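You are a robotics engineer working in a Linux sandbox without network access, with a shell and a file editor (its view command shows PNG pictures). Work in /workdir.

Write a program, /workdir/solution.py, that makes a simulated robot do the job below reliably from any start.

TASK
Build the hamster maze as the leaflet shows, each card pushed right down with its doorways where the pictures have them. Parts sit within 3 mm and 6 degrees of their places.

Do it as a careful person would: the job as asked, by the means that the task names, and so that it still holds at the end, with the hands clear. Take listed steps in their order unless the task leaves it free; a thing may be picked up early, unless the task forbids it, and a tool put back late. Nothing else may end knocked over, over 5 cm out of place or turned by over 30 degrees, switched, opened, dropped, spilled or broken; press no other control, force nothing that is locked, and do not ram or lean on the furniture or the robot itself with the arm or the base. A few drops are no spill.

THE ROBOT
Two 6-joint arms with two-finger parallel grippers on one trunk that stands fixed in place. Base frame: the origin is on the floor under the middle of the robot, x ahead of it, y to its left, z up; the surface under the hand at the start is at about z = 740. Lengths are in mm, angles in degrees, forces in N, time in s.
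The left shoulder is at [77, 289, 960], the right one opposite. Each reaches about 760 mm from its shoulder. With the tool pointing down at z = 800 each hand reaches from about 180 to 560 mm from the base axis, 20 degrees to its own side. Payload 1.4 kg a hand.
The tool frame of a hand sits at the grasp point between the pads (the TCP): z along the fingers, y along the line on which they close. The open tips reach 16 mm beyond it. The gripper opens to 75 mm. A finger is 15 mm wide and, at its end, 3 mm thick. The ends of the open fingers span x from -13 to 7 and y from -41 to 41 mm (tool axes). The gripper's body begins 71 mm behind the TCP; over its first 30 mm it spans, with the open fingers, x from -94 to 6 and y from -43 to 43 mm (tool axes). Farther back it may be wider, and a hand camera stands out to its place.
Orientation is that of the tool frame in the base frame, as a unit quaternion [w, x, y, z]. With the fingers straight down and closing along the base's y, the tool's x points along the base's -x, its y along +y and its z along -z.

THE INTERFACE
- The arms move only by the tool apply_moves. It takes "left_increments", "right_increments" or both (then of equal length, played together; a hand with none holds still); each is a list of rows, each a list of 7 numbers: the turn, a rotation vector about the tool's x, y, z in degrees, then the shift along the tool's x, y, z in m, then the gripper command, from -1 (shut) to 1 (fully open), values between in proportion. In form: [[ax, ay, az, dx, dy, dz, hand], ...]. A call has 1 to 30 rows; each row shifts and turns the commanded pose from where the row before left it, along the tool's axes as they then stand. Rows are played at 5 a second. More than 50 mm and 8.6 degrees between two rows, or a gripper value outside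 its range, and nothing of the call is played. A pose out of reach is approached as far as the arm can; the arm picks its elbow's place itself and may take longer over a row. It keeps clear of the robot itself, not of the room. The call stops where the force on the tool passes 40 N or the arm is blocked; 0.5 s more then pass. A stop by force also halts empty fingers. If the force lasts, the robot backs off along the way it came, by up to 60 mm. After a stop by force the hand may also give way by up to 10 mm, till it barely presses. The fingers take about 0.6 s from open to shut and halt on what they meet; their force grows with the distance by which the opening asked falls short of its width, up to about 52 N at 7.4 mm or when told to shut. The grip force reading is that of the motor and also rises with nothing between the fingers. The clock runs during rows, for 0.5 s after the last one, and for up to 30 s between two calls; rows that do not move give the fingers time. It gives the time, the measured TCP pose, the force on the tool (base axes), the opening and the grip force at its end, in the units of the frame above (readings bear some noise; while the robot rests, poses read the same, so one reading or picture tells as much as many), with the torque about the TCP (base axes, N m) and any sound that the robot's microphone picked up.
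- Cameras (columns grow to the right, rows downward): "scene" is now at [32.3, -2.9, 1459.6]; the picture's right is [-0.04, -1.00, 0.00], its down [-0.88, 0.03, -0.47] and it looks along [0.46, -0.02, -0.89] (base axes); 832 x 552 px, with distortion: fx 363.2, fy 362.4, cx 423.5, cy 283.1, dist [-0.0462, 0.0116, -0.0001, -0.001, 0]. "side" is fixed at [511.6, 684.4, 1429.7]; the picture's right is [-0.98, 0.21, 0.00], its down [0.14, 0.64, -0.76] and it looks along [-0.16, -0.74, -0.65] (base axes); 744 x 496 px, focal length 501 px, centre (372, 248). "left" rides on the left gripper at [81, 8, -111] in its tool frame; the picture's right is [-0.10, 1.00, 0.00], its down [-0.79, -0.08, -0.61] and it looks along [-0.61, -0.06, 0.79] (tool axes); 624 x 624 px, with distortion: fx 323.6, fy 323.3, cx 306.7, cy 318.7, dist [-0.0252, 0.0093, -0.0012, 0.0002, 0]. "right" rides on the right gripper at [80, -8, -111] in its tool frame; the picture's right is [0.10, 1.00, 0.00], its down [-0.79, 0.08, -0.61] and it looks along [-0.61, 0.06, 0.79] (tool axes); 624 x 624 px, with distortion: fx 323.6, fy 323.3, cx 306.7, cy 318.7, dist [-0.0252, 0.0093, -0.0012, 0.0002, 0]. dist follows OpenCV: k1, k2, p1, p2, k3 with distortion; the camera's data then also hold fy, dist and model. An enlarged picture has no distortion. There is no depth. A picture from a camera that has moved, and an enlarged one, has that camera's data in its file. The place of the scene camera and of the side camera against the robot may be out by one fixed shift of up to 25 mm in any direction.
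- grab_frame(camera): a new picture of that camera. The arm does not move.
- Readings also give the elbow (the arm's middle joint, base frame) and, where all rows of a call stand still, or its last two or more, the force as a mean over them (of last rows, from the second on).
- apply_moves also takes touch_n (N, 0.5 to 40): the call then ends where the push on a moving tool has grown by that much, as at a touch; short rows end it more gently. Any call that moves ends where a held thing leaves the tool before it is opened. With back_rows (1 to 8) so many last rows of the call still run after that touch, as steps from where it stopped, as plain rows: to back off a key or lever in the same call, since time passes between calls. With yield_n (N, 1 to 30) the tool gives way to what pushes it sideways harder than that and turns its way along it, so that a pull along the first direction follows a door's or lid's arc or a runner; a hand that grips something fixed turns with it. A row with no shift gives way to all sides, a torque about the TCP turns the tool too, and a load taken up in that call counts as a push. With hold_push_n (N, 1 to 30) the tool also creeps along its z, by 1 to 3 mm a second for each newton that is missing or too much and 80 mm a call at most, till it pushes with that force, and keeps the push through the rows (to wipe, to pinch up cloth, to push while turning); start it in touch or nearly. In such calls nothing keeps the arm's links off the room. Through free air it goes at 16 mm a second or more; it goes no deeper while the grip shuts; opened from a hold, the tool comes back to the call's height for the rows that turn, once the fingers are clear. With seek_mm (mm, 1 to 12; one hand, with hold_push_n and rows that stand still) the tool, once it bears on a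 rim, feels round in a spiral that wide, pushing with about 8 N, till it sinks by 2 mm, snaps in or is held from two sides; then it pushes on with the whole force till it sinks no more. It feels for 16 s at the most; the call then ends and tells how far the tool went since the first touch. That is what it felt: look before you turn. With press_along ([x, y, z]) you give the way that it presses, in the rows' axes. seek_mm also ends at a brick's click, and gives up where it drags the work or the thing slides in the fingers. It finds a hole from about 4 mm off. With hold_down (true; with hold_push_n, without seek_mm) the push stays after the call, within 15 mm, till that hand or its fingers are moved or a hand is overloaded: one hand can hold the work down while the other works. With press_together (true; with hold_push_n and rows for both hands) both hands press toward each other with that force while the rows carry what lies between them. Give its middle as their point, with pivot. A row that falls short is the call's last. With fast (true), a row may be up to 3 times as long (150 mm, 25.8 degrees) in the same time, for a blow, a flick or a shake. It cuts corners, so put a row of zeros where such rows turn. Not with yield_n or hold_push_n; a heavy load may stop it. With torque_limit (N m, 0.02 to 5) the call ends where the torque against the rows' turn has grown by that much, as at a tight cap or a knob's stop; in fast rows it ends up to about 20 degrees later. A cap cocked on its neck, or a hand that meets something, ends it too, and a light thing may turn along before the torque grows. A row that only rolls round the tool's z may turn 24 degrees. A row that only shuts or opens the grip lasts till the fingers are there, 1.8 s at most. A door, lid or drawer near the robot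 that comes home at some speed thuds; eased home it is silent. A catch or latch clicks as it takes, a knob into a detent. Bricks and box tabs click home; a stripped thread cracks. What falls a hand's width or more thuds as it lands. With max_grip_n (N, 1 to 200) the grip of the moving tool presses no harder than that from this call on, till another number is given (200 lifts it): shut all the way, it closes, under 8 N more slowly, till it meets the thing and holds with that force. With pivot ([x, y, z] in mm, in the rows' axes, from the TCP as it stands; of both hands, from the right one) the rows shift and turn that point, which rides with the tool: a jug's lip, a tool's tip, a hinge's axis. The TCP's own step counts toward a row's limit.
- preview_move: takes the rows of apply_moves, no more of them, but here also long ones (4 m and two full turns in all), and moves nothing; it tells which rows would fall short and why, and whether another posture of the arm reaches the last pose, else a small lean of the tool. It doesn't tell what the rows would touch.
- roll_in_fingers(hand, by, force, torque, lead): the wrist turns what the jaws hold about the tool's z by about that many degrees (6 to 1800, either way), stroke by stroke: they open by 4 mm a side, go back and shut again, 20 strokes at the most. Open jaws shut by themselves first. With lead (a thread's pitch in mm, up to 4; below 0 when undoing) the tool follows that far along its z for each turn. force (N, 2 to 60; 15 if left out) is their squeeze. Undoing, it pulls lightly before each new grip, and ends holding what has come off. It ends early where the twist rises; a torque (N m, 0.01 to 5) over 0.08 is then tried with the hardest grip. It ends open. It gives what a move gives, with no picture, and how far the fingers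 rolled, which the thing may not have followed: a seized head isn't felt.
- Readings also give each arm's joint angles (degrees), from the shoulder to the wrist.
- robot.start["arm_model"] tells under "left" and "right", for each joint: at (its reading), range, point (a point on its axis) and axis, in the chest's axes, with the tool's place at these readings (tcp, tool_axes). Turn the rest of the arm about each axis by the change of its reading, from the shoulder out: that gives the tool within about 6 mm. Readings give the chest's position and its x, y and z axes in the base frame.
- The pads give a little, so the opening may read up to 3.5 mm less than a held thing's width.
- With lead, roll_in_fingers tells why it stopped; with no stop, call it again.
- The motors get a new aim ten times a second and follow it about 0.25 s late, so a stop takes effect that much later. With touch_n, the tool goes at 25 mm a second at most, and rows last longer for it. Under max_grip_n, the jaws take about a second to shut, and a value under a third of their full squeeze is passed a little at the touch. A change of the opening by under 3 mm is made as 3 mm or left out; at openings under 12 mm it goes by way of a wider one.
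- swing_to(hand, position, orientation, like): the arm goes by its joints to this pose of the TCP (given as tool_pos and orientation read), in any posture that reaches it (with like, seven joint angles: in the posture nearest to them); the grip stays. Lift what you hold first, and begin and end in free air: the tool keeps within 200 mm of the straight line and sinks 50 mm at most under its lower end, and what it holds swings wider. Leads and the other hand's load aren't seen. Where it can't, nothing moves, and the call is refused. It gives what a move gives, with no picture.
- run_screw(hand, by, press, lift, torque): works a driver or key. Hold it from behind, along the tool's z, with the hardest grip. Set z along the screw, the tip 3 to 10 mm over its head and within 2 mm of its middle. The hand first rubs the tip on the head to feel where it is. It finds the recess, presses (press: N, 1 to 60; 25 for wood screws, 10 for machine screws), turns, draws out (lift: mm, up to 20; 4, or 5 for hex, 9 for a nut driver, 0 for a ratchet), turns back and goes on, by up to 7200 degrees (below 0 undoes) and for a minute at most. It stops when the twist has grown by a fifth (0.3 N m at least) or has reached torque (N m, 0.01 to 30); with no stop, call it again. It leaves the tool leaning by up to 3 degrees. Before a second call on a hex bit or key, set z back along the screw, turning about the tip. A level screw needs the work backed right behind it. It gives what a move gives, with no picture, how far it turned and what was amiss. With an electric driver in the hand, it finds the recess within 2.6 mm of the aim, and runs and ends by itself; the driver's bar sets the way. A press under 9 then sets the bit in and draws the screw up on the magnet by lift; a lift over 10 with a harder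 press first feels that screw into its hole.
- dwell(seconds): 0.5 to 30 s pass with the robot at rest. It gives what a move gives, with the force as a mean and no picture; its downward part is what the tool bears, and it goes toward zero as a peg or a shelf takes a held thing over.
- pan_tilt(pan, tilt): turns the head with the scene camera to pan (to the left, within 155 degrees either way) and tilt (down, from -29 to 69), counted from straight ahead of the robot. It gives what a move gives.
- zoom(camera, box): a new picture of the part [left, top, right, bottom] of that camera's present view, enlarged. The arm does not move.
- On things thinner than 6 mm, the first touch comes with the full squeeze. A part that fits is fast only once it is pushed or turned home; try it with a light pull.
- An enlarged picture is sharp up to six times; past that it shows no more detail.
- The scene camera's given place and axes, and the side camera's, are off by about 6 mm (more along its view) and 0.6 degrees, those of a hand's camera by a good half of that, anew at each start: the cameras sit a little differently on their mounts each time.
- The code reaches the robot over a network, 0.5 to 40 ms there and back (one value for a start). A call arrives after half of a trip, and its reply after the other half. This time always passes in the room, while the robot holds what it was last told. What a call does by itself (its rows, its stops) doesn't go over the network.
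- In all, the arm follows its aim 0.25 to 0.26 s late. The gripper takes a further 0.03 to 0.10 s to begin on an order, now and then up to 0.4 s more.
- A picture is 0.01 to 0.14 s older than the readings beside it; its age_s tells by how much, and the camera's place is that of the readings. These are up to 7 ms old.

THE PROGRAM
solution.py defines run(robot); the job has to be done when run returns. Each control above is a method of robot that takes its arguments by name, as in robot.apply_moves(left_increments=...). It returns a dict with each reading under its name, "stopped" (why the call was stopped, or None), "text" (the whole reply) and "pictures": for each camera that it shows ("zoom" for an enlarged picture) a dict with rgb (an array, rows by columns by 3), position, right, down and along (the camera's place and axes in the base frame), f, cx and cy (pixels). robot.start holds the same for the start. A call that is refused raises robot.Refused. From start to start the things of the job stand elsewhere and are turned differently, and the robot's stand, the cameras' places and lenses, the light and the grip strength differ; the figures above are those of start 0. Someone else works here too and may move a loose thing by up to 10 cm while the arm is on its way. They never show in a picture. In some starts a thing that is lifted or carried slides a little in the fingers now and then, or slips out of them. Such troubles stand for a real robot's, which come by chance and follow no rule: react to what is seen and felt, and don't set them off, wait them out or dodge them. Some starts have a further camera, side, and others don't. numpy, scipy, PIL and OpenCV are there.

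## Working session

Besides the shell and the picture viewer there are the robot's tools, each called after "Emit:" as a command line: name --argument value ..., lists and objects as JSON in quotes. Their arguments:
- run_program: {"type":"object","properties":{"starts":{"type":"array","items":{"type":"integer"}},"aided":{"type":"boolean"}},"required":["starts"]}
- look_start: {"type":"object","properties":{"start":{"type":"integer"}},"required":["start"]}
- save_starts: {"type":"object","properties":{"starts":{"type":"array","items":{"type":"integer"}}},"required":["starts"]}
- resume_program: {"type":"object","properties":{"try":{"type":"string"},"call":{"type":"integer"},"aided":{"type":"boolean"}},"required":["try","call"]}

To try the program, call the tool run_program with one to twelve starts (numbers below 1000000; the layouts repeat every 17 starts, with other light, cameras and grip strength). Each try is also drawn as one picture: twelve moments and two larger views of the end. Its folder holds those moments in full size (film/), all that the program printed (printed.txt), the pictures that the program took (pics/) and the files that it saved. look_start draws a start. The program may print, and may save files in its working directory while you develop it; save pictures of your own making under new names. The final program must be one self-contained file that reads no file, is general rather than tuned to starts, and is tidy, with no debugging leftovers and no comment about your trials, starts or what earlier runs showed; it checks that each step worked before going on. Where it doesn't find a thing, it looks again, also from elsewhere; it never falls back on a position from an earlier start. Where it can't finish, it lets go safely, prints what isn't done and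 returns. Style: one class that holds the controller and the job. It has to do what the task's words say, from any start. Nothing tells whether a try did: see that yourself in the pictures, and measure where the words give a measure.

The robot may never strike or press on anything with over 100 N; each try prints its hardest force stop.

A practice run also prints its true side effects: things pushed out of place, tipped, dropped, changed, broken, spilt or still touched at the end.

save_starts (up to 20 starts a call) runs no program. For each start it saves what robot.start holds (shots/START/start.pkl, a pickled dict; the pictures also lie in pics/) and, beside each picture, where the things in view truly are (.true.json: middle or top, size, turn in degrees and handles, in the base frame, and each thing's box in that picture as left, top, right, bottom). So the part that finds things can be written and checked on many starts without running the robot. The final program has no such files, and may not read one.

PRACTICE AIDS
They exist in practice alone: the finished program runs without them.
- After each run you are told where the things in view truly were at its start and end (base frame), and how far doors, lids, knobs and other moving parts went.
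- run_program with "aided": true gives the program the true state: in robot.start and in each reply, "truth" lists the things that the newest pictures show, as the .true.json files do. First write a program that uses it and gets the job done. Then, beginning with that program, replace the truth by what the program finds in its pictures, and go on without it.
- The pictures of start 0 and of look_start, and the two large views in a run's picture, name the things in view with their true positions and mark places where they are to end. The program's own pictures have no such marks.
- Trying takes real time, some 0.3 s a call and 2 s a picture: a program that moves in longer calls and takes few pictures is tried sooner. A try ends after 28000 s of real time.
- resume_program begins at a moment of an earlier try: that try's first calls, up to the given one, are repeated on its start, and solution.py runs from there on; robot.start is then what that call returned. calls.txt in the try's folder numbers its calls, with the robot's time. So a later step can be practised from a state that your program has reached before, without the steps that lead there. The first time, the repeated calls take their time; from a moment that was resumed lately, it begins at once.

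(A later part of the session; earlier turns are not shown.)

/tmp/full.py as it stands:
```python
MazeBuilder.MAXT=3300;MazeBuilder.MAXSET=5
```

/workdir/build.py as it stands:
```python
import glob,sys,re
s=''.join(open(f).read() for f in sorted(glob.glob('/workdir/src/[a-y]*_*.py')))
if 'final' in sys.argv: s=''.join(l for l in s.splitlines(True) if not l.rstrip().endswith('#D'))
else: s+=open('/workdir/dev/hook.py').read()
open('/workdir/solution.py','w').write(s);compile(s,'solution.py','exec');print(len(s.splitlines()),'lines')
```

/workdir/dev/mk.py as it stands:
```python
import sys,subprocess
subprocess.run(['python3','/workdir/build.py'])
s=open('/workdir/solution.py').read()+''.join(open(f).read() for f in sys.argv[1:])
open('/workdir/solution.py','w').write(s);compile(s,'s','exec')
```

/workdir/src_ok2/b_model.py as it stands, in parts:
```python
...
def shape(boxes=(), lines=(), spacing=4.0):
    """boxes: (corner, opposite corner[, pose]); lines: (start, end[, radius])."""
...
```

View /tmp/g226.png

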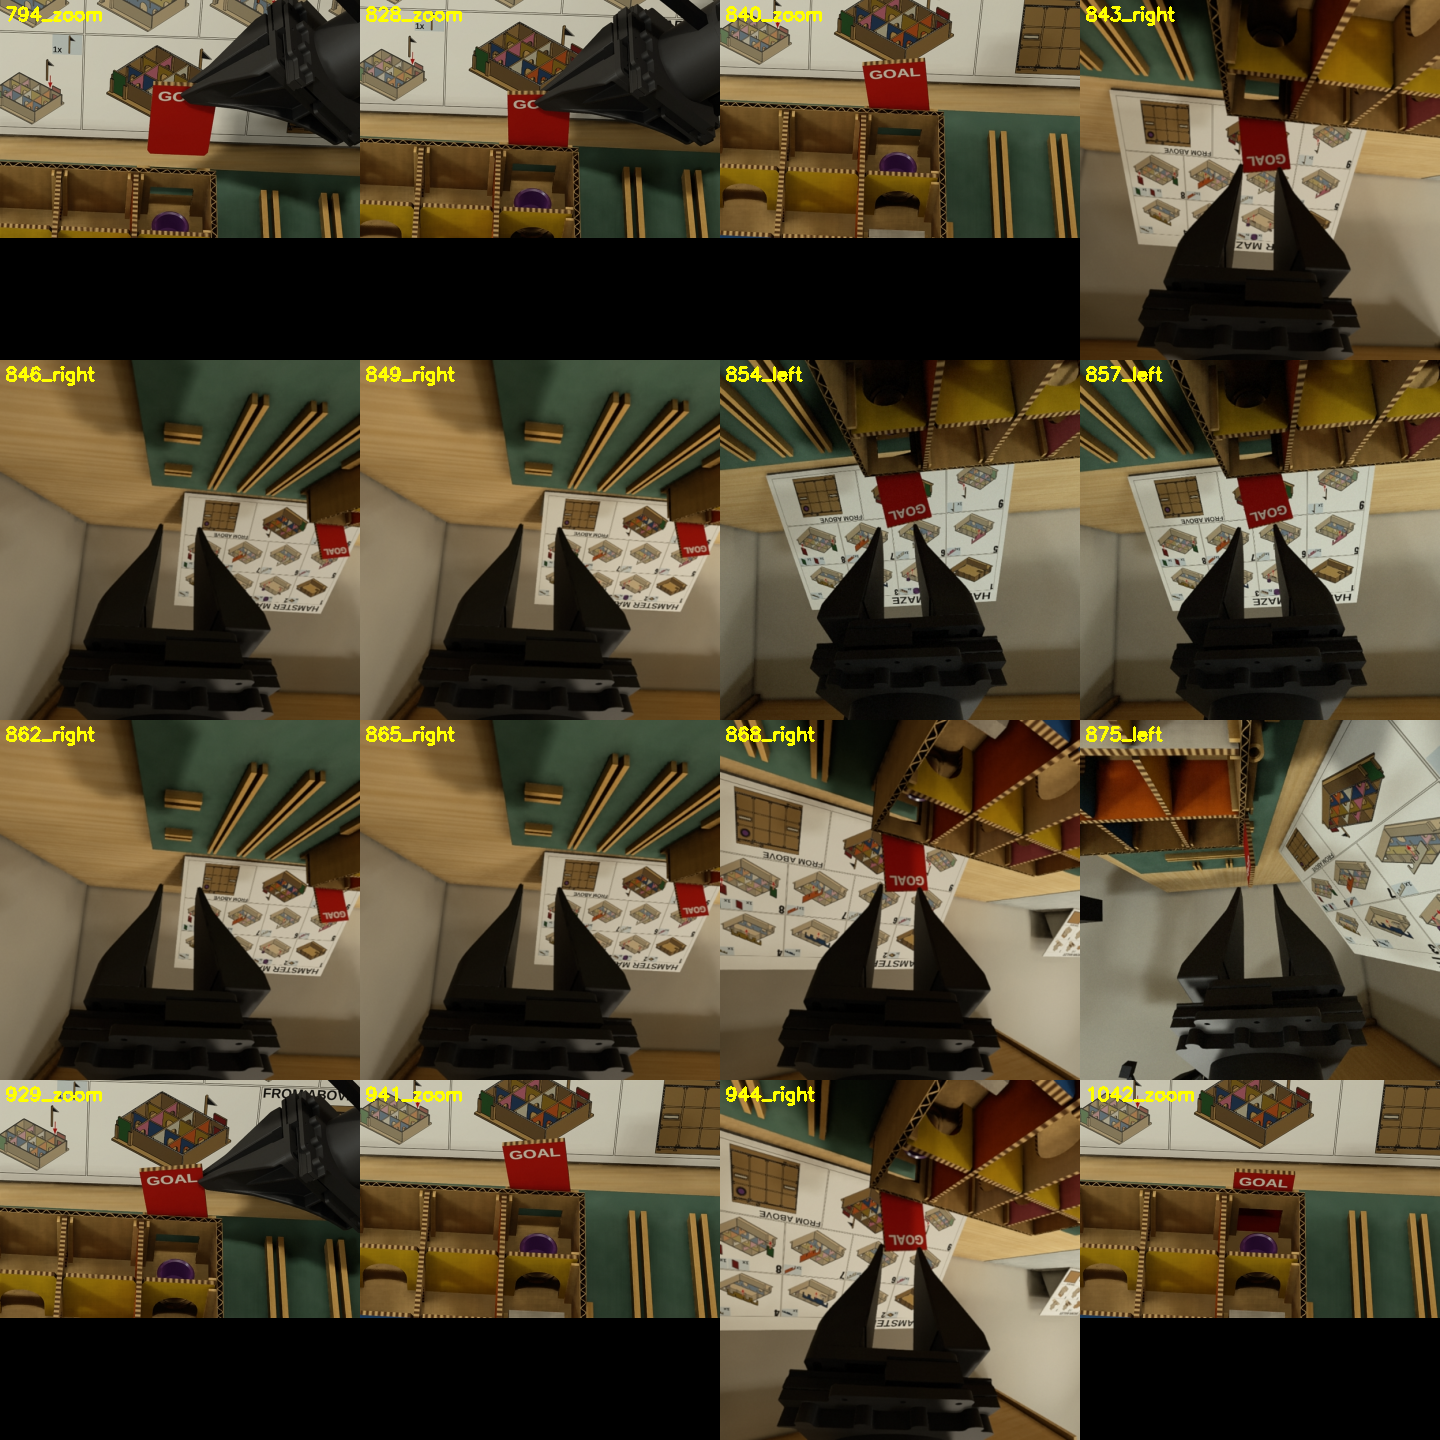

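```bash
cd /workdir; cat dev/hook.py; cat dev/full.py; cat L Q; grep -n "def insert" -A32 src/h_job.py; grep -n "def sink" -A28 src/h_job.py; grep -n "def line_up" -A32 src/h_job.py
```

```text
import pickle,time,traceback,os
np.set_printoptions(precision=2,suppress=True,linewidth=220)
_TC={};MazeBuilder.STEPS=range(9);MazeBuilder.PRESS=False;_TR={};_NEW=[];_F=open('log.txt','w');_K=[];_T=[];_t0=time.time()
def _log(self,*a): print('%4d'%getattr(self,'_n',0),*[round(float(x),2) if isinstance(x,(float,np.floating)) else x for x in a],flush=True,file=_F)
def _keep(self,arm,view):
    _K.append(dict(n=self._n,pic=self._p,hand=arm.hand,camera=view.camera,tool=view.tool,width=arm.width,held=arm.held and self.parts.index(arm.held) if False else next((i for i,p in enumerate(self.parts) if p is arm.held),None),hold=arm.hold,poses=[p.pose for p in self.parts],joints=arm.joints,errors=arm.errors,mount=arm.mount))
    for name,c,t in _NEW:
        if any(a.held and a.held.name.split()[0 if 'hurdle' not in a.held.name else 1] in name and size(c-(tool_at(a)@a.hold)[:3,3])<90 for a in self.arms): continue
        old=[o for o in _TR.setdefault(name,[]) if np.abs(o[0]-c).max()<1.5 and abs(o[1][0]-t['yaw'])<2 and abs(o[1][1]-t['tilt'])<2]
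        if not old:
            if len(_TR[name])>('hurdle' in name): self.log('   TRUE',name,c,'yaw',t['yaw'],'tilt',t['tilt'],'foot',t['foot_top_z'][0]-757)
            _TR[name]=_TR[name][-2 if 'hurdle' in name else 99:]+[(c,(t['yaw'],t['tilt']))]
def _truth(self,arm,tool):
    for name,c,t in _NEW:
        if arm.held.name.split()[0 if 'hurdle' not in arm.held.name else 1] in name:
            P=tool@arm.hold;m=apply(P,arm.held.middle if arm.held.loose else [18,0,57.5] if arm.held.name=='flag' else arm.held.shape.middles[0])
            if size(c-m)<40: self.log('   TRUE held minus est',c-m,'tilt',t['tilt'],'est',np.degrees(np.arccos(P[2,2].clip(-1,1))))
def _keep_side(self,view,part,frame): _K.append(dict(_K[-1],n=self._n,pic=self._p,camera=view.camera,side=True,screen=vars(view.screen),frame=frame,part=[i for i,p in enumerate(self.parts) if p is part][0]))
MazeBuilder.truth=_truth;MazeBuilder.keep_side=_keep_side
def _trace(self,arm,path,start,free,reply):
    _T.append(dict(n=self._n,hand=arm.hand,start=start,goal=path[-1],steps=len(path),end=arm.joints,aim=arm.aim,free=free,friction=arm.friction.copy(),F=reply[arm.hand+'_force']))
MazeBuilder.MAXSET=3;MazeBuilder.MAXT=1500;_S=[]
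def _setback(self):
    _S.append(1)
    if len(_S)>=self.MAXSET: raise RuntimeError('too many setbacks')
MazeBuilder.setback=_setback;MazeBuilder.log=_log;MazeBuilder.keep=_keep;MazeBuilder.trace=_trace
class _Spy:
    def __init__(s,robot): s.r=robot;s.start=robot.start;s.Refused=robot.Refused;MazeBuilder._n=0;MazeBuilder._p=0
    def __getattr__(s,name):
        def call(**kw):
            if time.time()-_t0>MazeBuilder.MAXT: raise RuntimeError('too long')
            t=time.time();r=getattr(s.r,name)(**kw);_TC[name]=_TC.get(name,0)+time.time()-t;MazeBuilder._n+=1
            if r['pictures']: MazeBuilder._p+=1
            if r['pictures'] and 'truth' in r:
                o=np.array([t for t in s.start['truth'] if 'blue' in t['name']][0]['centre'])-[15,190,0];_NEW[:]=[(t['name'],np.array(t['centre'])-[o[0],o[1],757],t) for t in r['truth'] if 'yaw' in t]
            snd=[l for l in r['text'].split('\n') if 'sound' in l or 'microphone' in l or 'left the' in l]
            if r.get('stopped'): print('STOPPED',MazeBuilder._n,r['stopped'],file=_F)
            if snd: print('SOUND',MazeBuilder._n,snd,file=_F)
            return r
        return call
_run=run
def run(robot):
    try: _run(_Spy(robot))
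    except (RuntimeError,MazeBuilder.Setback) as e: print('ABORT',e)
    except Exception: print(traceback.format_exc()[-700:])
    finally: pickle.dump((_K,_T),open('log.pkl','wb'));print('real',round(time.time()-_t0),'cpu',round(time.process_time()),{k:round(v) for k,v in _TC.items()});print('\n'*0)
MazeBuilder.MAXT=6000;MazeBuilder.MAXSET=5
#!/bin/bash
# usage: ./L start  -> log of the newest run of that start
d=$(ls -d /workdir/runs/*_start$1 | tail -1); sed 's/array//g; s/np.float64//g; s/  */ /g; s/\[ /[/g; s/ \]/]/g' $d/log.txt
#!/bin/bash
# one line per move
./L $1 | awk '$2=="PICK"{printf "\n%s %s %s %s",$1,$3,$4,($4=="left"||$4=="right")?$5:$5" "$6} $2=="CAUGHT"{printf " C@%s",$1} $2=="IN"{printf " IN%s",($NF=="True")?"":"(high)"} $2=="set"{printf " set"} $2=="pressed"{printf " p%s",$3} $2=="placed"{printf " %s %s",$3,$4} $2=="SETBACK"||$1=="STOPPED"||$1=="SOUND"||$2=="SHORT"||$2=="REFUSED"{printf "\n   !! %s\n",substr($0,1,150)} /SLID/{printf " SLID@%s",$1} END{print ""}'
115:    def insert(self, arm, goal, rim):
116-        """Put the part in a hand into a seat and let go of it; tells whether it went in."""
117-        part = arm.held
118-        self.approach(arm, goal @ inv(arm.hold), max(45, rim + 20))
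119-        self.watch(arm, closely=True)
120-        for aside in ((0, 0), (0, 0), (0, 0), (1, 0), (-1, 0), (0, 0.5), (0, -0.5)):
121-            aim = goal @ shift(*part.slack * aside)
122-            self.line_up(arm, pose(part.entry) @ aim, rim, part.slack, part.feet)
123-            down = self.sink(arm, aim, rim, part.entry) < 1
124-            if down or misses(part.feet, self.watch(arm, closely=True), goal)[:, 2].max() < part.footing * rim - 1:
125-                self.log("IN", part.name, down)  #D
126-                self.release(arm, goal)
127-                return True
128-            self.log("CAUGHT", misses(part.feet, tool_at(arm) @ arm.hold, goal)[[0, 3]].ravel())  #D
129-            self.stroke(arm, shift(z=rim + 12) @ goal @ inv(arm.hold), 4, free=False)
130-        return False
131-
132-    def put_back(self, arm):
133-        """Free a hand of a part that will not go in, to take it anew."""
134-        part = arm.held
135-        if part.loose:
136-            self.set_down(arm, best_place(self.arms, arm, relief_of(self.scenery(part)), False))
137-        elif not self.insert(arm, part.home, part.home_rim):
138-            raise self.Setback("the " + part.name + " will not go back into its rack")
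139-
140-    def press(self, part):
141-        """Push a card down in its seat with shut fingers, where it stands highest; gives how high it then feels."""
142-        relief, half = relief_of(self.scenery(part)), part.feet.max()
143-        spot = np.clip(30 * part.pose[2, 0], -0.6, 0.6) * half
144-        places = spot + np.linspace(-0.3, 0.3, 7) * half
145-        pushes = [push for yaw in (0, 90) for push in top_grasps(part.top + 3, places, (0,), yaw, 4, yaw / 10)]
146-        costs = np.array([grasp_costs(arm, relief, part.pose, pushes, -3, 15) for arm in self.arms])
147-        a, k = least(costs + [push.cost + 4 * size(push.tool[:2, 2]) + abs(apply(push.tool, FINGERTIP)[0] - spot) / 15
95:    def sink(self, arm, goal, rim, entry=np.zeros(3), insist=0.6):
96-        """Bring what a hand holds down to a goal, in short steps; gives the height at which it stops."""
97-        hold = arm.hold
98-
99-        def way(z):
100-            return pose(entry * np.interp(z - rim, [-25, -8, -3], [0, -1.2, 1])) @ shift(z=z) @ goal @ inv(hold)
101-
102-        height, stalls = (tool_at(arm) @ hold)[2, 3] - goal[2, 3], 0
103-        while stalls < 2 and height > 0.5:
104-            if height > rim - 1.5:
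105-                low = min(height - 3, max(height - 8, rim - 3.5))
106-                path = list(np.linspace(arm.joints, dipped(arm, arm.joints, hold, goal[2, 3] + low), 3)[1:])
107-            else:
108-                path = joints_for(arm, np.array([way(z) for z in np.linspace(height, max(height - 6.5, -4), 5)[1:]]))[0]
109-            self.play(arm, path, free=False, insist=insist)
110-            before, height = height, (tool_at(arm) @ hold)[2, 3] - goal[2, 3]
111-            stalls = stalls + (0.7 if height > rim + 1.5 else 1) if before - height < 1.5 else 0
112-            self.log("down", gap(goal, tool_at(arm) @ hold))  #D
113-        return height
114-
115-    def insert(self, arm, goal, rim):
116-        """Put the part in a hand into a seat and let go of it; tells whether it went in."""
117-        part = arm.held
118-        self.approach(arm, goal @ inv(arm.hold), max(45, rim + 20))
119-        self.watch(arm, closely=True)
120-        for aside in ((0, 0), (0, 0), (0, 0), (1, 0), (-1, 0), (0, 0.5), (0, -0.5)):
121-            aim = goal @ shift(*part.slack * aside)
122-            self.line_up(arm, pose(part.entry) @ aim, rim, part.slack, part.feet)
123-            down = self.sink(arm, aim, rim, part.entry) < 1
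70:    def line_up(self, arm, goal, rim, slack, feet):
71-        """Bring what a hand holds over a goal's rim, onto the arc on which the shoulder alone lets it in.
72-
73-        The other joints then stay as they are, and add no scatter.
74-        """
75-        def hover():
76-            room = headroom(relief_of(self.scenery()), apply(goal @ inv(arm.hold), hand_points(arm.width)), 0).min()
77-            if arm.held and arm.held.loose and room < -1:
78-                raise self.Setback("the " + arm.held.name + " has turned too far in the fingers")
79-            entering = joints_for(arm, shift(z=rim - 1) @ goal @ inv(arm.hold))[0]
80-            return tool_at(arm, dipped(arm, entering, arm.hold, goal[2, 3] + rim + HOVER))
81-
82-        allowed = np.array([*slack * 0.45, 3.5, 1, 0.7, np.degrees(0.45 * slack[1] / max(20, feet[:, 0].max()))])
83-        self.descend(arm, shift(z=2) @ hover(), ROUGHLY, 3)
84-        for _ in range(3):
85-            if arm.held:
86-                self.watch(arm)
87-            else:
88-                self.look(arm)
89-            miss = misses(feet, tool_at(arm, dipped(arm, arm.joints, arm.hold, goal[2, 3] + rim - 1)) @ arm.hold, goal)
90-            self.log("hover", miss[[0, 3]].ravel(), (tool_at(arm) @ arm.hold)[2, 3] - goal[2, 3] - rim)  #D
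91-            if (np.abs(miss[:, :2]) < 0.65 * slack).all():
92-                break
93-            self.settle(arm, hover(), arm.hold, allowed, dip=True)
94-
95-    def sink(self, arm, goal, rim, entry=np.zeros(3), insist=0.6):
96-        """Bring what a hand holds down to a goal, in short steps; gives the height at which it stops."""
97-        hold = arm.hold
98-
99-        def way(z):
100-            return pose(entry * np.interp(z - rim, [-25, -8, -3], [0, -1.2, 1])) @ shift(z=z) @ goal @ inv(hold)
101-
102-        height, stalls = (tool_at(arm) @ hold)[2, 3] - goal[2, 3], 0
```

```bash
cd /workdir; python3 - <<'E'
import cv2,numpy as np
d='runs/045_start226/pics/'
names=['828_zoom','840_zoom','929_zoom','1042_zoom']
ims=[]
for n in names:
    im=cv2.imread(d+n+'.png'); h,w=im.shape[:2]
    c=im[100:420,260:580]; c=cv2.resize(c,None,fx=2,fy=2,interpolation=cv2.INTER_CUBIC)
    cv2.putText(c,n,(5,20),0,0.6,(0,255,255),2); ims.append(c)
cv2.imwrite('/tmp/g226b.png',np.vstack([np.hstack(ims[i:i+2]) for i in (0,2)]))
im=cv2.imread(d+'875_left.png'); cv2.imwrite('/tmp/g226c.png',cv2.resize(im[0:320,180:420],None,fx=3,fy=3,interpolation=cv2.INTER_CUBIC))
E
```

```text
(no output)
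```

View /tmp/g226b.png

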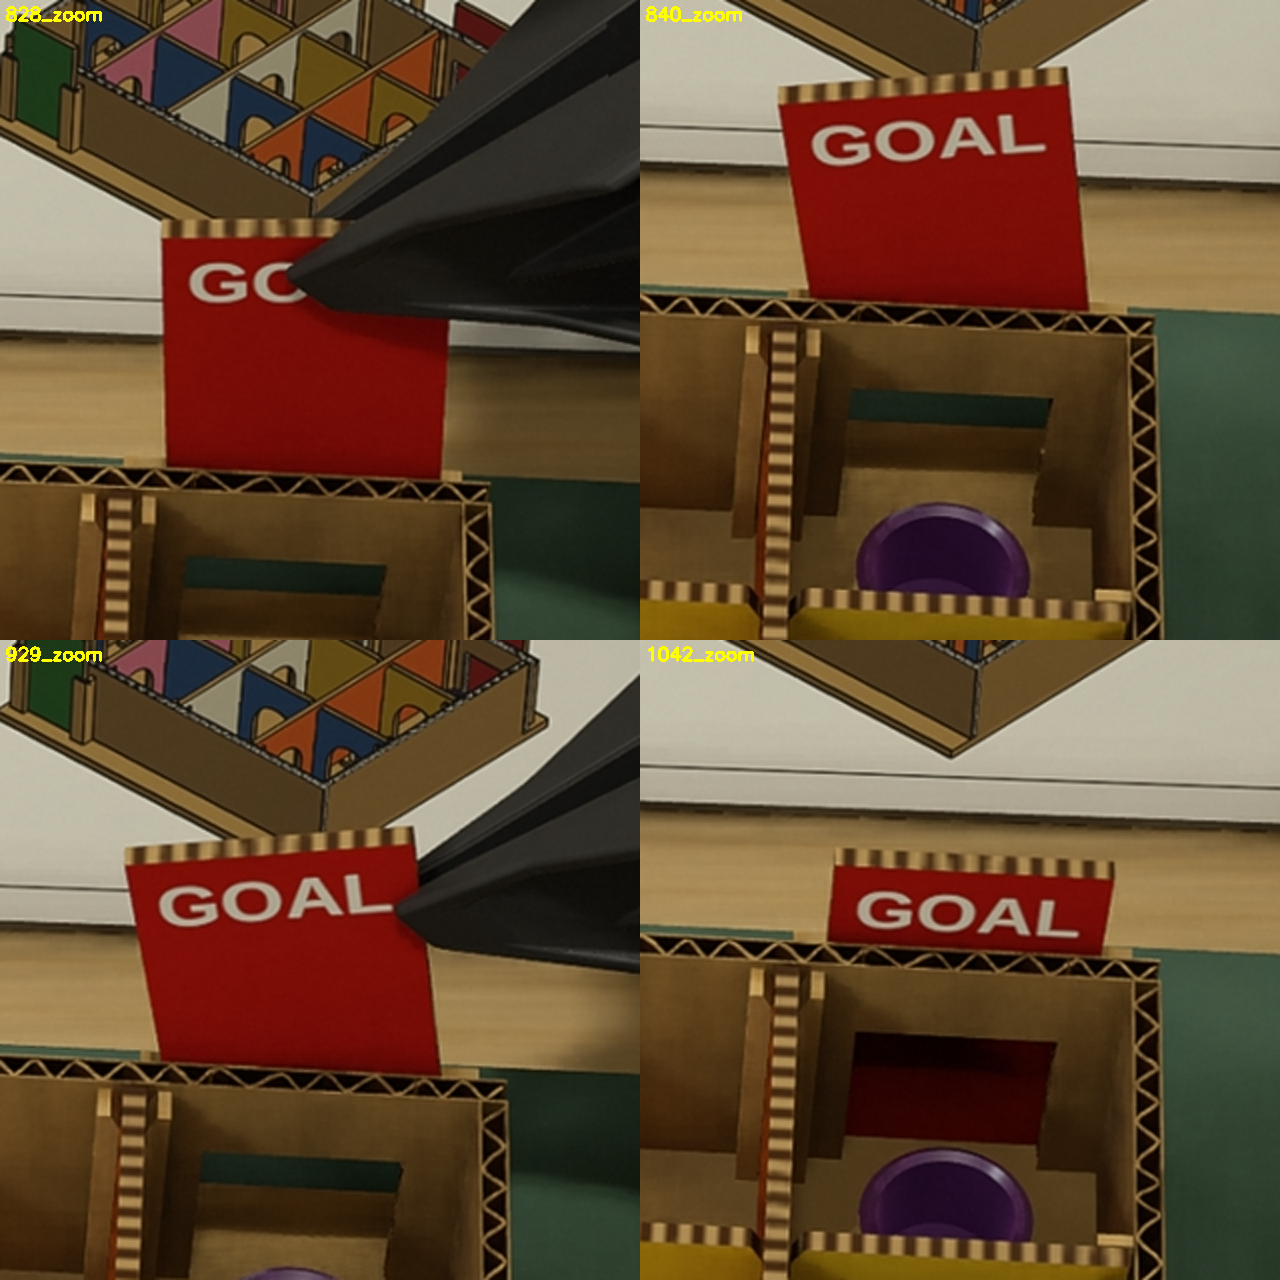

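```bash
cd /workdir; for s in $(seq 200 221); do echo -n "$s: "; ./Q $s | grep -i "gate" | tr '\n' '|'; echo; done; ./L 221 | awk '/PICK red/,/PICK flag/' | cut -c1-170 | head -70
```

```text
200: 531 green gate right 4.3 IN True |604 red gate right 5.9 IN True |
201: 739 green gate right 7.5 IN True |807 red gate right 10.0 IN True |
202: 831 green gate right 11.4 IN True |904 red gate left 8.3 IN True |
203: 545 green gate right 11.3 C@588 IN True |639 red gate left 10.8 IN True |
204: 684 green gate right 2.5 IN True |751 red gate right 2.6 IN True |
205: 571 green gate right 3.8 IN True |646 red gate right 4.5 IN True |
206: 638 green gate right 5.6 IN True |704 red gate right 8.1 IN True |
207: 598 green gate right 3.5 IN True |667 red gate right 4.5 IN True |
208: 536 green gate right 2.4 IN True |600 red gate right 2.5 IN True |
209: 684 green gate right 8.8 IN True |753 red gate right 9.4 IN True |
210: 665 green gate right 10.9 IN True |734 red gate right 10.5 IN True |
211: 679 green gate right 4.2 IN True |745 red gate right 4.8 IN True |
212: 686 green gate right 3.7 IN True |754 red gate right 4.3 SLID@786 IN True |
213: 769 green gate right 25.1 IN True |832 red gate right 28.5 SLID@861 IN True |
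214: 665 green gate right 4.9 IN True |727 red gate right 4.6 IN True |
215: 627 green gate right 3.8 IN True |704 red gate right 9.0 IN True |
216: 653 green gate right 8.1 IN True |755 red gate left 6.4 IN True |
217: 572 green gate right 4.3 IN True |649 red gate right 5.9 IN True |
218: 552 green gate right 7.5 IN True |622 red gate right 10.1 IN True |
219: 575 green gate right 11.4 IN True |642 red gate left 8.4 IN True |
220: 610 green gate right 11.5 SLID@627 IN(high) True |668 red gate left 10.9 IN True |
221: 685 green gate right 2.5 IN True |756 red gate right 2.6 IN True |
 756 PICK red gate right 2.6 width 4 span 4 gape 22 [-0. 0.17 -0.98] [0. -348.76 75.58]
 757 route 1 0.0 77
 760 route 1 0.0 45
 763 look right 0.94 834 [0.62 0.38 -0.35 -0.1 -0.34 -0.02] [0.13 0.25 0.14 0.03]
 763 standing 0.98 62 [0.11 0.17 0. 0.27 -0. -0.11] [0.47 0.13 0.2 0.22 0.1 0.22]
 766 look right 0.95 881 [0.57 -0.14 -0.29 0.09 -0.19 0.06] [0.11 0.19 0.13 0.03]
 766 standing 0.92 62 [-0.11 -0.2 0. -0.62 -0. 0.01] [0.39 0.1 0.2 0.18 0.1 0.2]
 769 look right 0.96 787 [0.22 -0.32 -0.26 0.09 -0.17 0.11] [0.08 0.13 0.11 0.02]
 769 standing 0.94 76 [-0.16 -0.1 0.01 -0.44 0. -0.1] [0.33 0.09 0.2 0.18 0.1 0.18]
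 771 at grasp [-0.29 -0.19 -0.26 -0.25 -0.18 -0.14]
 772 width 3.0
 773 look right 0.96 753 [0.1 0.07 0.01 0.01 -0.11 0.05] [0.1 0.13 0.11 0.03]
 776 look right 0.96 771 [-0.05 0.64 0.6 -0.08 -0.22 -0.05] [0.21 0.22 0.13 0.03]
 776 held 0.71 33 [0. -0.02 -0. 0.39 0. 0.07] slid 0.78 30 [0. -0.05 -1.25] 2.19 
 776 PLACE 2.0 [98.5 -93. 6.] [0. 0. 1.] True
 776 route 2 0.0 51
 779 look right 0.78 855 [-0.06 0.45 0.2 0.2 0.02 0.09] [0.17 0.16 0.22 0.03]
 782 overview 0.85 [-0. 0.15 0.24 -0.07 0.05 -0.02]
 783 side view scene 0.84 339 [-0.09 0.09 0.61 0.04 0.16 -0.04] [0.32 0.08 0.44]
 783 closely 0.84 102 [-0.33 0. 1.08 -0.54 -0.33 0.] slid 0.84 103 [-0.35 1.19 -0.33] 0.14 
 788 look right 0.82 858 [0.13 0.39 0.06 0.1 0.03 0.11] [0.16 0.15 0.22 0.03]
 788 held 0.7 30 [-0. 0.05 -0. 0.28 0. 0.05] slid 0.71 31 [0. -0.68 -0.38] 1.05 
 788 hover [0.38 -0.02 54.93 0.39 -0.1 55.07] 8.35
 790 down [0.21 1.66 54.63 -0.34 -0.18 -0.07]
 792 down [0.49 0.57 51.12 -0.81 -0.3 -0.07]
 794 down [0.33 -0.06 39.69 0.07 -0.08 -0.08]
 796 down [-0.38 0.19 35.39 0.29 0.08 -0.05]
 798 down [-0.2 -0.14 27.92 -0.04 0. -0.06]
 800 down [-0.13 0.35 21.52 0. 0.01 -0.01]
 802 down [0.02 0.13 14.08 -0.14 -0.03 0.08]
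 804 down [-0.07 0.12 8.03 0.09 0.03 0.11]
 806 down [-0.1 0.28 1.33 0.24 0.07 0.05]
 808 down [-0.04 0.21 -2.13 -0.03 0.02 -0.24]
 808 IN red gate True
 813 route 1 0.0 56
 818 overview 0.85 [0.02 0.23 0.16 -0.09 0.02 -0.03]
 819 side view scene 0.78 443 [-0.39 0.12 0.88 -0.07 0.13 -0.08] [0.21 0.08 0.3]
 819 route 1 0.0 51
 822 look right 0.9 586 [-0.38 -0.13 1.02 -0.27 -0.3 -0.17] [0.22 0.09 0.09 0.04]
 822 inspect right 0.86 68 [-0.32 -0.03 -0.27 0.17 -0.06 0.01] [0.42 0.36 0.27 0.29 0.35 0.18]
 822 placed True
 822 PICK flag left 6.9 width 8 span 8 gape 22 [0.1 -0.56 -0.82] [98.65 352.67 82.86]
```

View /tmp/g226c.png

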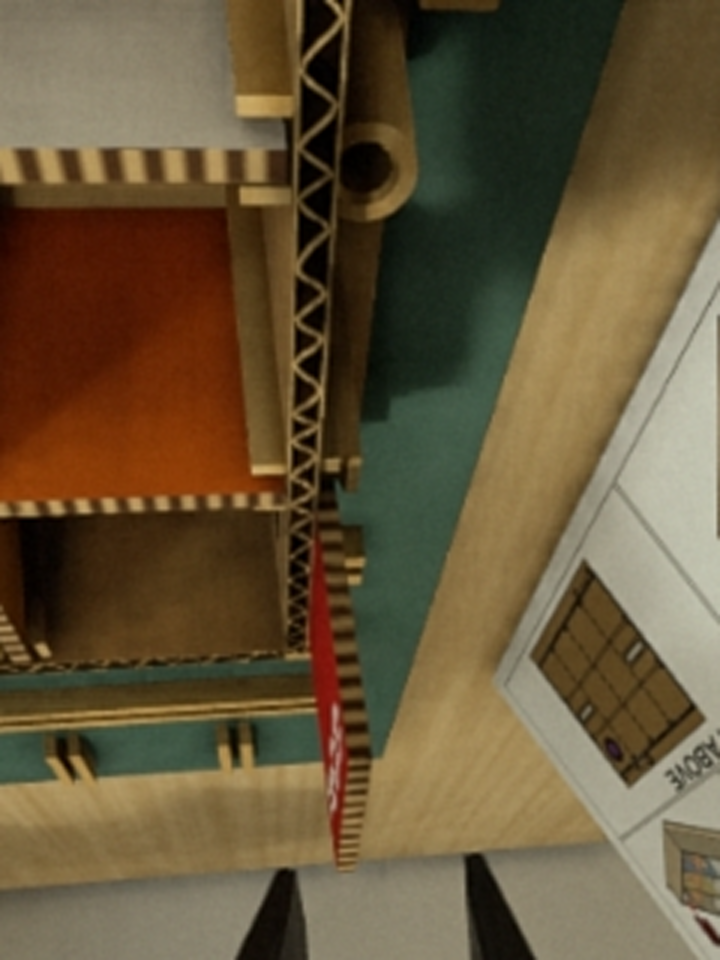

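```bash
cd /workdir; cp -r src src_ok3; python3 dev/mk.py dev/full.py; tail -3 solution.py
```

```text
2087 lines
    except Exception: print(traceback.format_exc()[-700:])
    finally: pickle.dump((_K,_T),open('log.pkl','wb'));print('real',round(time.time()-_t0),'cpu',round(time.process_time()),{k:round(v) for k,v in _TC.items()});print('\n'*0)
MazeBuilder.MAXT=6000;MazeBuilder.MAXSET=5
```

Emit:
run_program --starts '[226]' --aided true

```text
start 226: the program ran to its end; ended at 1374 s after 895 calls; force stops 0; side effects: none; picture: runs/046_start226/film.png
truly, at the start (base frame, mm): striped hurdle middle [635.0, 414.0, 746.0], turned 89.0 degrees; striped hurdle middle [426.0, 378.0, 766.0], turned -172.0 degrees; purple treat cup middle [561.0, 470.0, 751.0], turned -175.0 degrees; blue maze card middle [488.0, 250.0, 785.0], turned 0.0 degrees; yellow maze card middle [488.0, 312.0, 785.0], turned 0.0 degrees; pink maze card middle [508.0, -172.0, 785.0], turned 0.0 degrees; white maze card middle [508.0, -224.0, 785.0], turned 0.0 degrees; orange maze card middle [508.0, -120.0, 785.0], turned 0.0 degrees; green start gate middle [548.0, -285.0, 795.0], turned -90.0 degrees; red goal gate middle [473.0, -285.0, 795.0], turned -90.0 degrees; black maze flag middle [573.0, 387.0, 814.0], turned -90.0 degrees
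truly, at the end (base frame, mm): striped hurdle middle [473.0, 153.0, 772.0], turned -90.0 degrees; striped hurdle middle [473.0, -33.0, 772.0], turned 90.0 degrees; purple treat cup middle [536.0, -34.0, 774.0], turned -157.0 degrees; blue maze card middle [442.0, 60.0, 791.0], turned -90.0 degrees; yellow maze card middle [504.0, 60.0, 791.0], turned -90.0 degrees; pink maze card middle [474.0, 122.0, 791.0], turned 0.0 degrees; white maze card middle [473.0, 60.0, 791.0], turned 0.0 degrees; orange maze card middle [473.0, -2.0, 791.0], turned 0.0 degrees; green start gate middle [375.0, 153.0, 801.0], turned -90.0 degrees; red goal gate middle [571.0, -33.0, 801.0], turned -90.0 degrees; black maze flag middle [578.0, 10.0, 820.0], turned -90.0 degrees
The maze is built.
real 1900 cpu 238 {'apply_moves': 932, 'dwell': 411, 'grab_frame': 159, 'pan_tilt': 21, 'zoom': 60, 'swing_to': 85}
```

```bash
cd /workdir; ./Q 226; ./L 226 | awk '/PICK red/,/PICK flag/' | cut -c1-170 | head -90; ./L 220 | awk '/PICK green/,/PICK red/' | grep -v "route\|look " | cut -c1-150;  ./L 203 | awk '/PICK green/,/PICK red/' | grep -v "route\|look " | cut -c1-150
```

```text
28 purple cup left 11.8 SLID@83 C@83 SLID@90 IN True 0.48
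114 right hurdle left 4.5 IN True 0.36
195 left hurdle left 30.7 set
241 left hurdle left 16.0 set
291 left hurdle left 2.1 IN True 0.26
347 blue card left 1.7 IN True 
406 yellow card left 2.6 IN True 
463 pink card right 9.1 IN True 
537 white card right 4.7 IN True 
605 orange card right 2.8 IN True 
667 green gate right 8.9 IN True 
742 red gate right 9.5 IN True 
822 flag left 12.7 IN True 
 742 PICK red gate right 9.5 width 4 span 4 gape 22 [-0. 0.71 -0.71] [0. -357.02 74.61]
 743 route 1 0.0 62
 746 route 1 0.0 65
 750 look right 0.84 1077 [1.23 0.4 -0.53 -0.47 -0.28 -0.26] [0.14 0.13 0.16 0.03]
 750 standing 0.9 53 [-0.28 -0.01 0. -0.42 -0. 0.] [0.41 0.12 0.2 0.2 0.1 0.25]
 755 look right 0.86 1090 [0.4 0.39 -0.2 -0.24 -0.16 -0.06] [0.12 0.11 0.14 0.03]
 755 standing 0.88 40 [-0.33 0.03 0.01 -0.43 -0. 0.01] [0.45 0.17 0.2 0.28 0.1 0.27]
 760 look right 0.89 1059 [0.22 -0.41 -0.34 -0.26 -0.07 -0.08] [0.09 0.09 0.13 0.03]
 760 standing 0.94 54 [-0.07 -0.11 -0. -0.21 0. 0.05] [0.45 0.1 0.2 0.16 0.1 0.23]
 770 at grasp [0.11 0.05 -0.14 -0.05 -0.08 -0.19]
 771 width 3.0
 772 look right 0.89 1019 [0.13 0.01 0.24 -0.04 -0.1 -0.01] [0.11 0.09 0.13 0.03]
 775 look right 0.87 1027 [0.51 -0.3 0.32 -0.16 -0.18 -0.1] [0.22 0.12 0.15 0.03]
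 775 held 0.89 32 [0. 0.13 -0. 0.28 0. -0.03] slid 0.91 32 [0. -1.8 1.95] 4.35 
 775 TRUE held minus est [0.39 -0.31 -0.39] tilt 1 est 0.35
 775 PLACE 6.1 [98.5 -93. 6.] [0. 0. 1.] True
 775 route 2 0.0 43
 778 look right 0.65 520 [0.42 -0.99 0.65 -0.17 -0.15 -0.05] [0.24 0.23 0.28 0.05]
 781 overview 0.84 [0.03 -0.01 0.31 -0.09 0. -0.04]
 782 side view scene 0.88 436 [0.47 0.06 0.26 -0. 0.18 -0.06] [0.3 0.09 0.33]
 782 closely 0.88 101 [-0.25 -0. -1.01 -0.3 0.07 -0.3] slid 0.89 102 [-0.24 -1.11 0.07] 0.19 
 782 TRUE held minus est [0.85 0.11 0.12] tilt 0 est 0.62
 787 look right 0.64 510 [-1.3 -0.35 1.43 0. 0.02 0.24] [0.26 0.24 0.34 0.05]
 787 held 0.86 31 [0. -0.04 -0. 0.34 0. -0.13] slid 0.9 33 [-0.04 -0.31 3.5] 6.46 
 787 TRUE held minus est [0.36 0.08 0.9] tilt 1 est 0.34
 787 hover [0.83 -1.23 54.92 0.82 -1.19 55.08] 11.32
 789 down [0.27 2.87 65.35 0.24 -0.02 0.05]
 791 down [0.88 0.34 57.62 -0.66 -0.23 0.04]
 793 down [1.06 -0.72 51.98 -1.16 -0.3 0.04]
 795 down [0.12 -1.15 39.53 -0.14 -0.01 -0.07]
 797 down [-0.42 -0.86 35.62 0.05 0.03 -0.02]
 799 down [-0.33 -0.5 27.06 -0.04 -0.01 0.09]
 801 down [-0.16 -0.63 20.66 -0.27 -0.06 0.08]
 803 down [-0. -0.9 11.73 0.14 0.03 0.07]
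 805 down [0.45 -0.72 4.28 -0.12 -0.01 -0.02]
 807 down [-0.41 -0.9 -1.38 -0.12 0.32 -0.08]
 807 IN red gate True
 812 route 1 0.0 83
 818 overview 0.84 [0.11 0.15 0.08 -0.1 -0.06 -0.06]
 819 side view scene 0.89 728 [-0.23 -0.16 0.54 0.01 -0.01 -0.03] [0.2 0.04 0.23]
 819 route 1 0.0 52
 822 look right 0.89 573 [-0.66 -0.24 0.58 -0.28 -0.19 -0.09] [0.23 0.11 0.09 0.04]
 822 TRUE red goal gate [98. -93. 44.] yaw -90.0 tilt 0 foot 6.0
 822 inspect right 0.88 68 [-0.23 -0.02 -0.09 0.08 0.25 -0.03] [0.44 0.36 0.26 0.31 0.37 0.19]
 822 placed True
 822 PICK flag left 12.7 width 8 span 8 gape 22 [0.32 -0.69 -0.64] [95.42 354.83 76.41]
 610 PICK green gate right 11.5 width 4 span 4 gape 22 [0. 0.71 -0.71] [75. -367.61 76.02]
 614 standing 0.84 82 [-0.15 0.16 0.02 -0.26 -0. 0.11] [0.64 0.07 0.19 0.14 0.1 0.17]
 617 standing 0.9 87 [-0.08 0.04 0.02 -0.28 0. 0.15] [0.76 0.07 0.19 0.14 0.1 0.17]
 620 standing 0.83 43 [-0.16 -0.03 0.02 0.17 -0. -0.03] [0.94 0.14 0.19 0.23 0.1 0.27]
 622 at grasp [0.03 -0.04 -0.09 0.35 -0.06 -0.39]
 623 width 3.1
 627 held 0.73 45 [-0. -0.02 -0. -0.03 -0. -0.19] slid 0.9 55 [-0. -2.18 0.41] 5.81 SLID
 627 PLACE 6.7 [-98.5 93. 6.] [0. 0. 1.] True
 634 overview 0.89 [-0.36 -0.28 1.93 -0.29 -0.25 -0.1]
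 635 side view scene 0.95 509 [-0.18 -1.26 0.73 0.27 -0.04 0.1] [0.37 0.19 0.72]
 635 closely 0.88 98 [0.78 -0.07 1.41 -0.14 -0.67 0.04] slid 0.89 99 [0.74 2.74 -0.68] 2.39 
 638 held 0.9 56 [-0. 0.02 0. -0. -0. -0.23] slid 0.87 54 [-0.01 0.73 1.44] 4.16 
 638 hover [-0.3 0.02 55.08 -0.3 0.07 54.92] 7.75
 640 down [-0.27 -1.92 53.03 -0.13 0.06 0.06]
 642 down [0.12 0.2 50.61 0.09 0.02 0.29]
 644 down [-0.79 0.53 41.79 -0.18 -0. 0.21]
 646 down [-1.38 0.21 41.12 -0.25 0.41 -0.13]
 648 down [-1.2 0.17 40.38 -0.19 0.37 -0.05]
 652 overview 0.88 [-0.15 -0.02 1.25 -0.26 -0.21 -0.09]
 653 side view scene 0.94 522 [-0.52 -0.96 1.63 0.04 -0.12 0.02] [0.32 0.21 0.67]
 653 closely 0.9 83 [-0.05 0.06 -0.98 0.02 0.14 0.22] slid 0.91 84 [-0.05 -1.31 0.23] 0.69 
 653 IN green gate False
 664 overview 0.89 [-0.18 -0.1 0.49 -0.04 0.06 -0.04]
 665 side view scene 0.92 760 [-0.44 -0.25 1.2 -0.19 -0.33 -0.06] [0.14 0.13 0.33]
 668 inspect left 0.94 101 [-0.16 -0.07 0.03 -0.02 0.09 -0.09] [0.41 0.19 0.39 0.1 0.35 0.15]
 668 placed True
 668 PICK red gate left 10.9 width 4 span 4 gape 22 [0. -0.64 -0.77] [-0. -323.48 76.9]
 545 PICK green gate right 11.3 width 4 span 4 gape 22 [0. 0.64 -0.77] [75. -366.52 76.9]
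 549 standing 0.83 68 [-0.16 0.05 0.01 -0.01 -0. 0.04] [0.81 0.1 0.19 0.19 0.1 0.19]
 552 standing 0.89 79 [-0.32 -0.01 0.03 -0.05 -0. 0.01] [0.75 0.1 0.19 0.18 0.1 0.19]
 559 standing 0.88 76 [-0.24 0.01 0.03 0.03 -0. -0.01] [0.89 0.1 0.19 0.18 0.1 0.19]
 563 at grasp [-0.32 0.2 0.09 -0.25 -0.4 -0.31]
 564 width 3.1
 568 held 0.83 54 [-0. 0.07 -0. 0.21 -0. -0.11] slid 0.89 59 [0.01 0.62 -3.57] 5.87 
 568 PLACE 6.5 [-98.5 93. 6.] [0. 0. 1.] True
 575 overview 0.87 [-0.16 -0.13 0.98 -0.26 -0.1 -0.09]
 576 side view scene 0.95 431 [-0.46 -1. 0.97 0.23 -0.11 0.05] [0.37 0.19 0.74]
 576 closely 0.83 93 [0.49 -0.1 0.65 -0.29 0.17 0.08] slid 0.83 96 [0.59 1.12 -0.07] 1.43 
 579 held 0.79 53 [-0. 0.01 0. 0.1 -0. -0.14] slid 0.81 54 [-0.01 -0.19 -3.6] 7.1 
 579 hover [0.86 -0.64 54.81 0.87 -0.73 55.19] -0.4
 581 down [0.89 -2.6 55.15 -0.15 -0.47 -0.12]
 583 down [1.12 -2.68 54.08 -0.2 -0.55 -0.13]
 587 overview 0.88 [0.2 0.35 -0.03 -0.17 -0.14 -0.08]
 588 side view scene 0.96 409 [-0.43 -0.99 1.24 0.17 -0.08 0.04] [0.33 0.2 0.7]
 588 closely 0.84 92 [0.07 -0.02 0.28 0.04 -0.13 0.18] slid 0.84 92 [0.09 0.37 -0.17] 0.22 
 588 CAUGHT [1.06 -2.66 53.87 1.08 -2.91 54.2]
 593 held 0.76 51 [-0. 0.02 0. -0.06 -0. -0.17] slid 0.82 54 [-0. -0.35 -3.65] 7.43 
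 593 hover [1.82 -0.34 54.86 1.81 -0.17 55.14] -1.22
 606 held 0.81 54 [-0. 0.03 0. 0.07 -0. -0.09] slid 0.79 53 [-0. -0.52 -3.43] 7.26 
 606 hover [0.27 -0.76 54.92 0.25 -0.61 55.08] 4.07
 608 down [0.39 -2.65 54.05 -0.35 -0.3 0.21]
 610 down [-2.31 0.15 47.83 0.1 -0. 0.26]
 612 down [-0.85 0.16 41.47 -0.27 0.16 0.3]
 614 down [0.68 0.14 34.32 -0.07 -0.12 0.]
 616 down [-0.7 -0.36 29.19 0.19 0.04 -0.11]
 618 down [-0.07 -1.11 20.9 0.03 -0.02 0.01]
 620 down [0.42 -0.94 13.28 -0.05 -0.09 0.08]
 622 down [0.33 -0.8 6.37 -0.06 0.06 0.11]
 624 down [0.28 -0.4 -1.66 -0.07 0.04 0.09]
 624 IN green gate True
 635 overview 0.88 [-0.07 -0.09 0.27 -0.03 0.04 -0.02]
 636 side view scene 0.95 594 [-0.04 -0.12 0.34 0.09 -0.14 -0.02] [0.16 0.14 0.38]
 639 inspect left 0.96 102 [0.31 -0.07 0.26 0.04 -0.05 -0.09] [0.39 0.17 0.37 0.09 0.33 0.14]
 639 placed True
 639 PICK red gate left 10.8 width 4 span 4 gape 22 [0. -0.64 -0.77] [-0. -323.48 76.9]
```

```bash
cd /workdir; grep -l "slipped" runs/*/log.txt runs/*/printed.txt 2>/dev/null | head; grep -n "entry=np.array" -B4 src/e_parts.py; grep -n "def find_standing" -A22 src/g_see.py; cat runs/045_start226/pics/854_left.json; cat dev/ed.py
```

```text
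runs/033_start76/log.txt
111-    for name, x, side in (("green", 75, -1), ("red", 0, 1)):
112-        parts.append(new_part(name + " gate", card_shape(24, 76), shift(x, -345) @ across,
113-                              shift(side * 98.5, -side * 93, FLOOR) @ across, (24, 2), 56, (1.5, 2),
114-                              top_grasps(76, range(-12, 13, 6), (12, 16)) + top_grasps(76, (0,), (13, 16), 90, 48, 20),
115:                              entry=np.array([2.0 * side, 0, 0])))
195:    def find_standing(self, part):
196-        """Look for a card or the flag in its rack and in its seat, from two sides; tells whether it is in either."""
197-        slides = range(-96, 97, 8) if part.feet.max() > 30 else (0,)
198-        angles = range(-180, 180, 15) if part.swivel > 1 else (0,)
199-        turns = [spin(2, angle) @ spin(0, tilt) for angle in angles for tilt in RACK_TILTS]
200-        spread = np.array([4, 0.5, 3, 2, 1, 2 * part.swivel])
201-        for frame, moves in ((part.home, [shift(x) for x in slides]), (part.goal, [shift(z=z) for z in range(0, 50, 6)])):
202-            part.pose, tried = frame, [frame, frame @ spin(2, 180)]
203-            for _ in range(2):
204-                arm, tool = self.viewpoint(part, tried)
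205-                if arm:
206-                    tried.append(tool)
207-                    self.approach(arm, tool, 0)
208-                    trials = [frame @ move @ turned for move in moves for turned in turns]
209-                    fit = search(self.look_at(arm, part), part.shape, frame, trials, spread, 4)
210-                    self.log("standing?", fit.share, fit.count, gap(frame, fit.pose))  #D
211-                    if fit.share > 0.65 and not fit.blind:
212-                        part.pose = fit.pose
213-                        return True
214-        part.pose = None
215-        return False
216-
217-    def find(self, part):
{"position": [377.3, -27.8, 926.2], "right": [0.0937, 0.9952, 0.0271], "down": [0.0951, -0.036, 0.9948], "along": [0.991, -0.0907, -0.0981], "f": 323.6, "cx": 306.7, "cy": 318.7, "fy": 323.3, "dist": [-0.0252, 0.0093, -0.0012, 0.0002, 0], "model": "radial", "age_s": 0.032}def sub(f,*pairs):
    s=open('/workdir/src/'+f).read()
    for a,b in zip(pairs[::2],pairs[1::2]):
        assert s.count(a)==1,(f,a,s.count(a))
        s=s.replace(a,b)
    open('/workdir/src/'+f,'w').write(s)
def cut(f,a,b,new):
    s=open('/workdir/src/'+f).read();i=s.index(a);j=s.index(b,i) if b else len(s);open('/workdir/src/'+f,'w').write(s[:i]+new+s[j:])
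```

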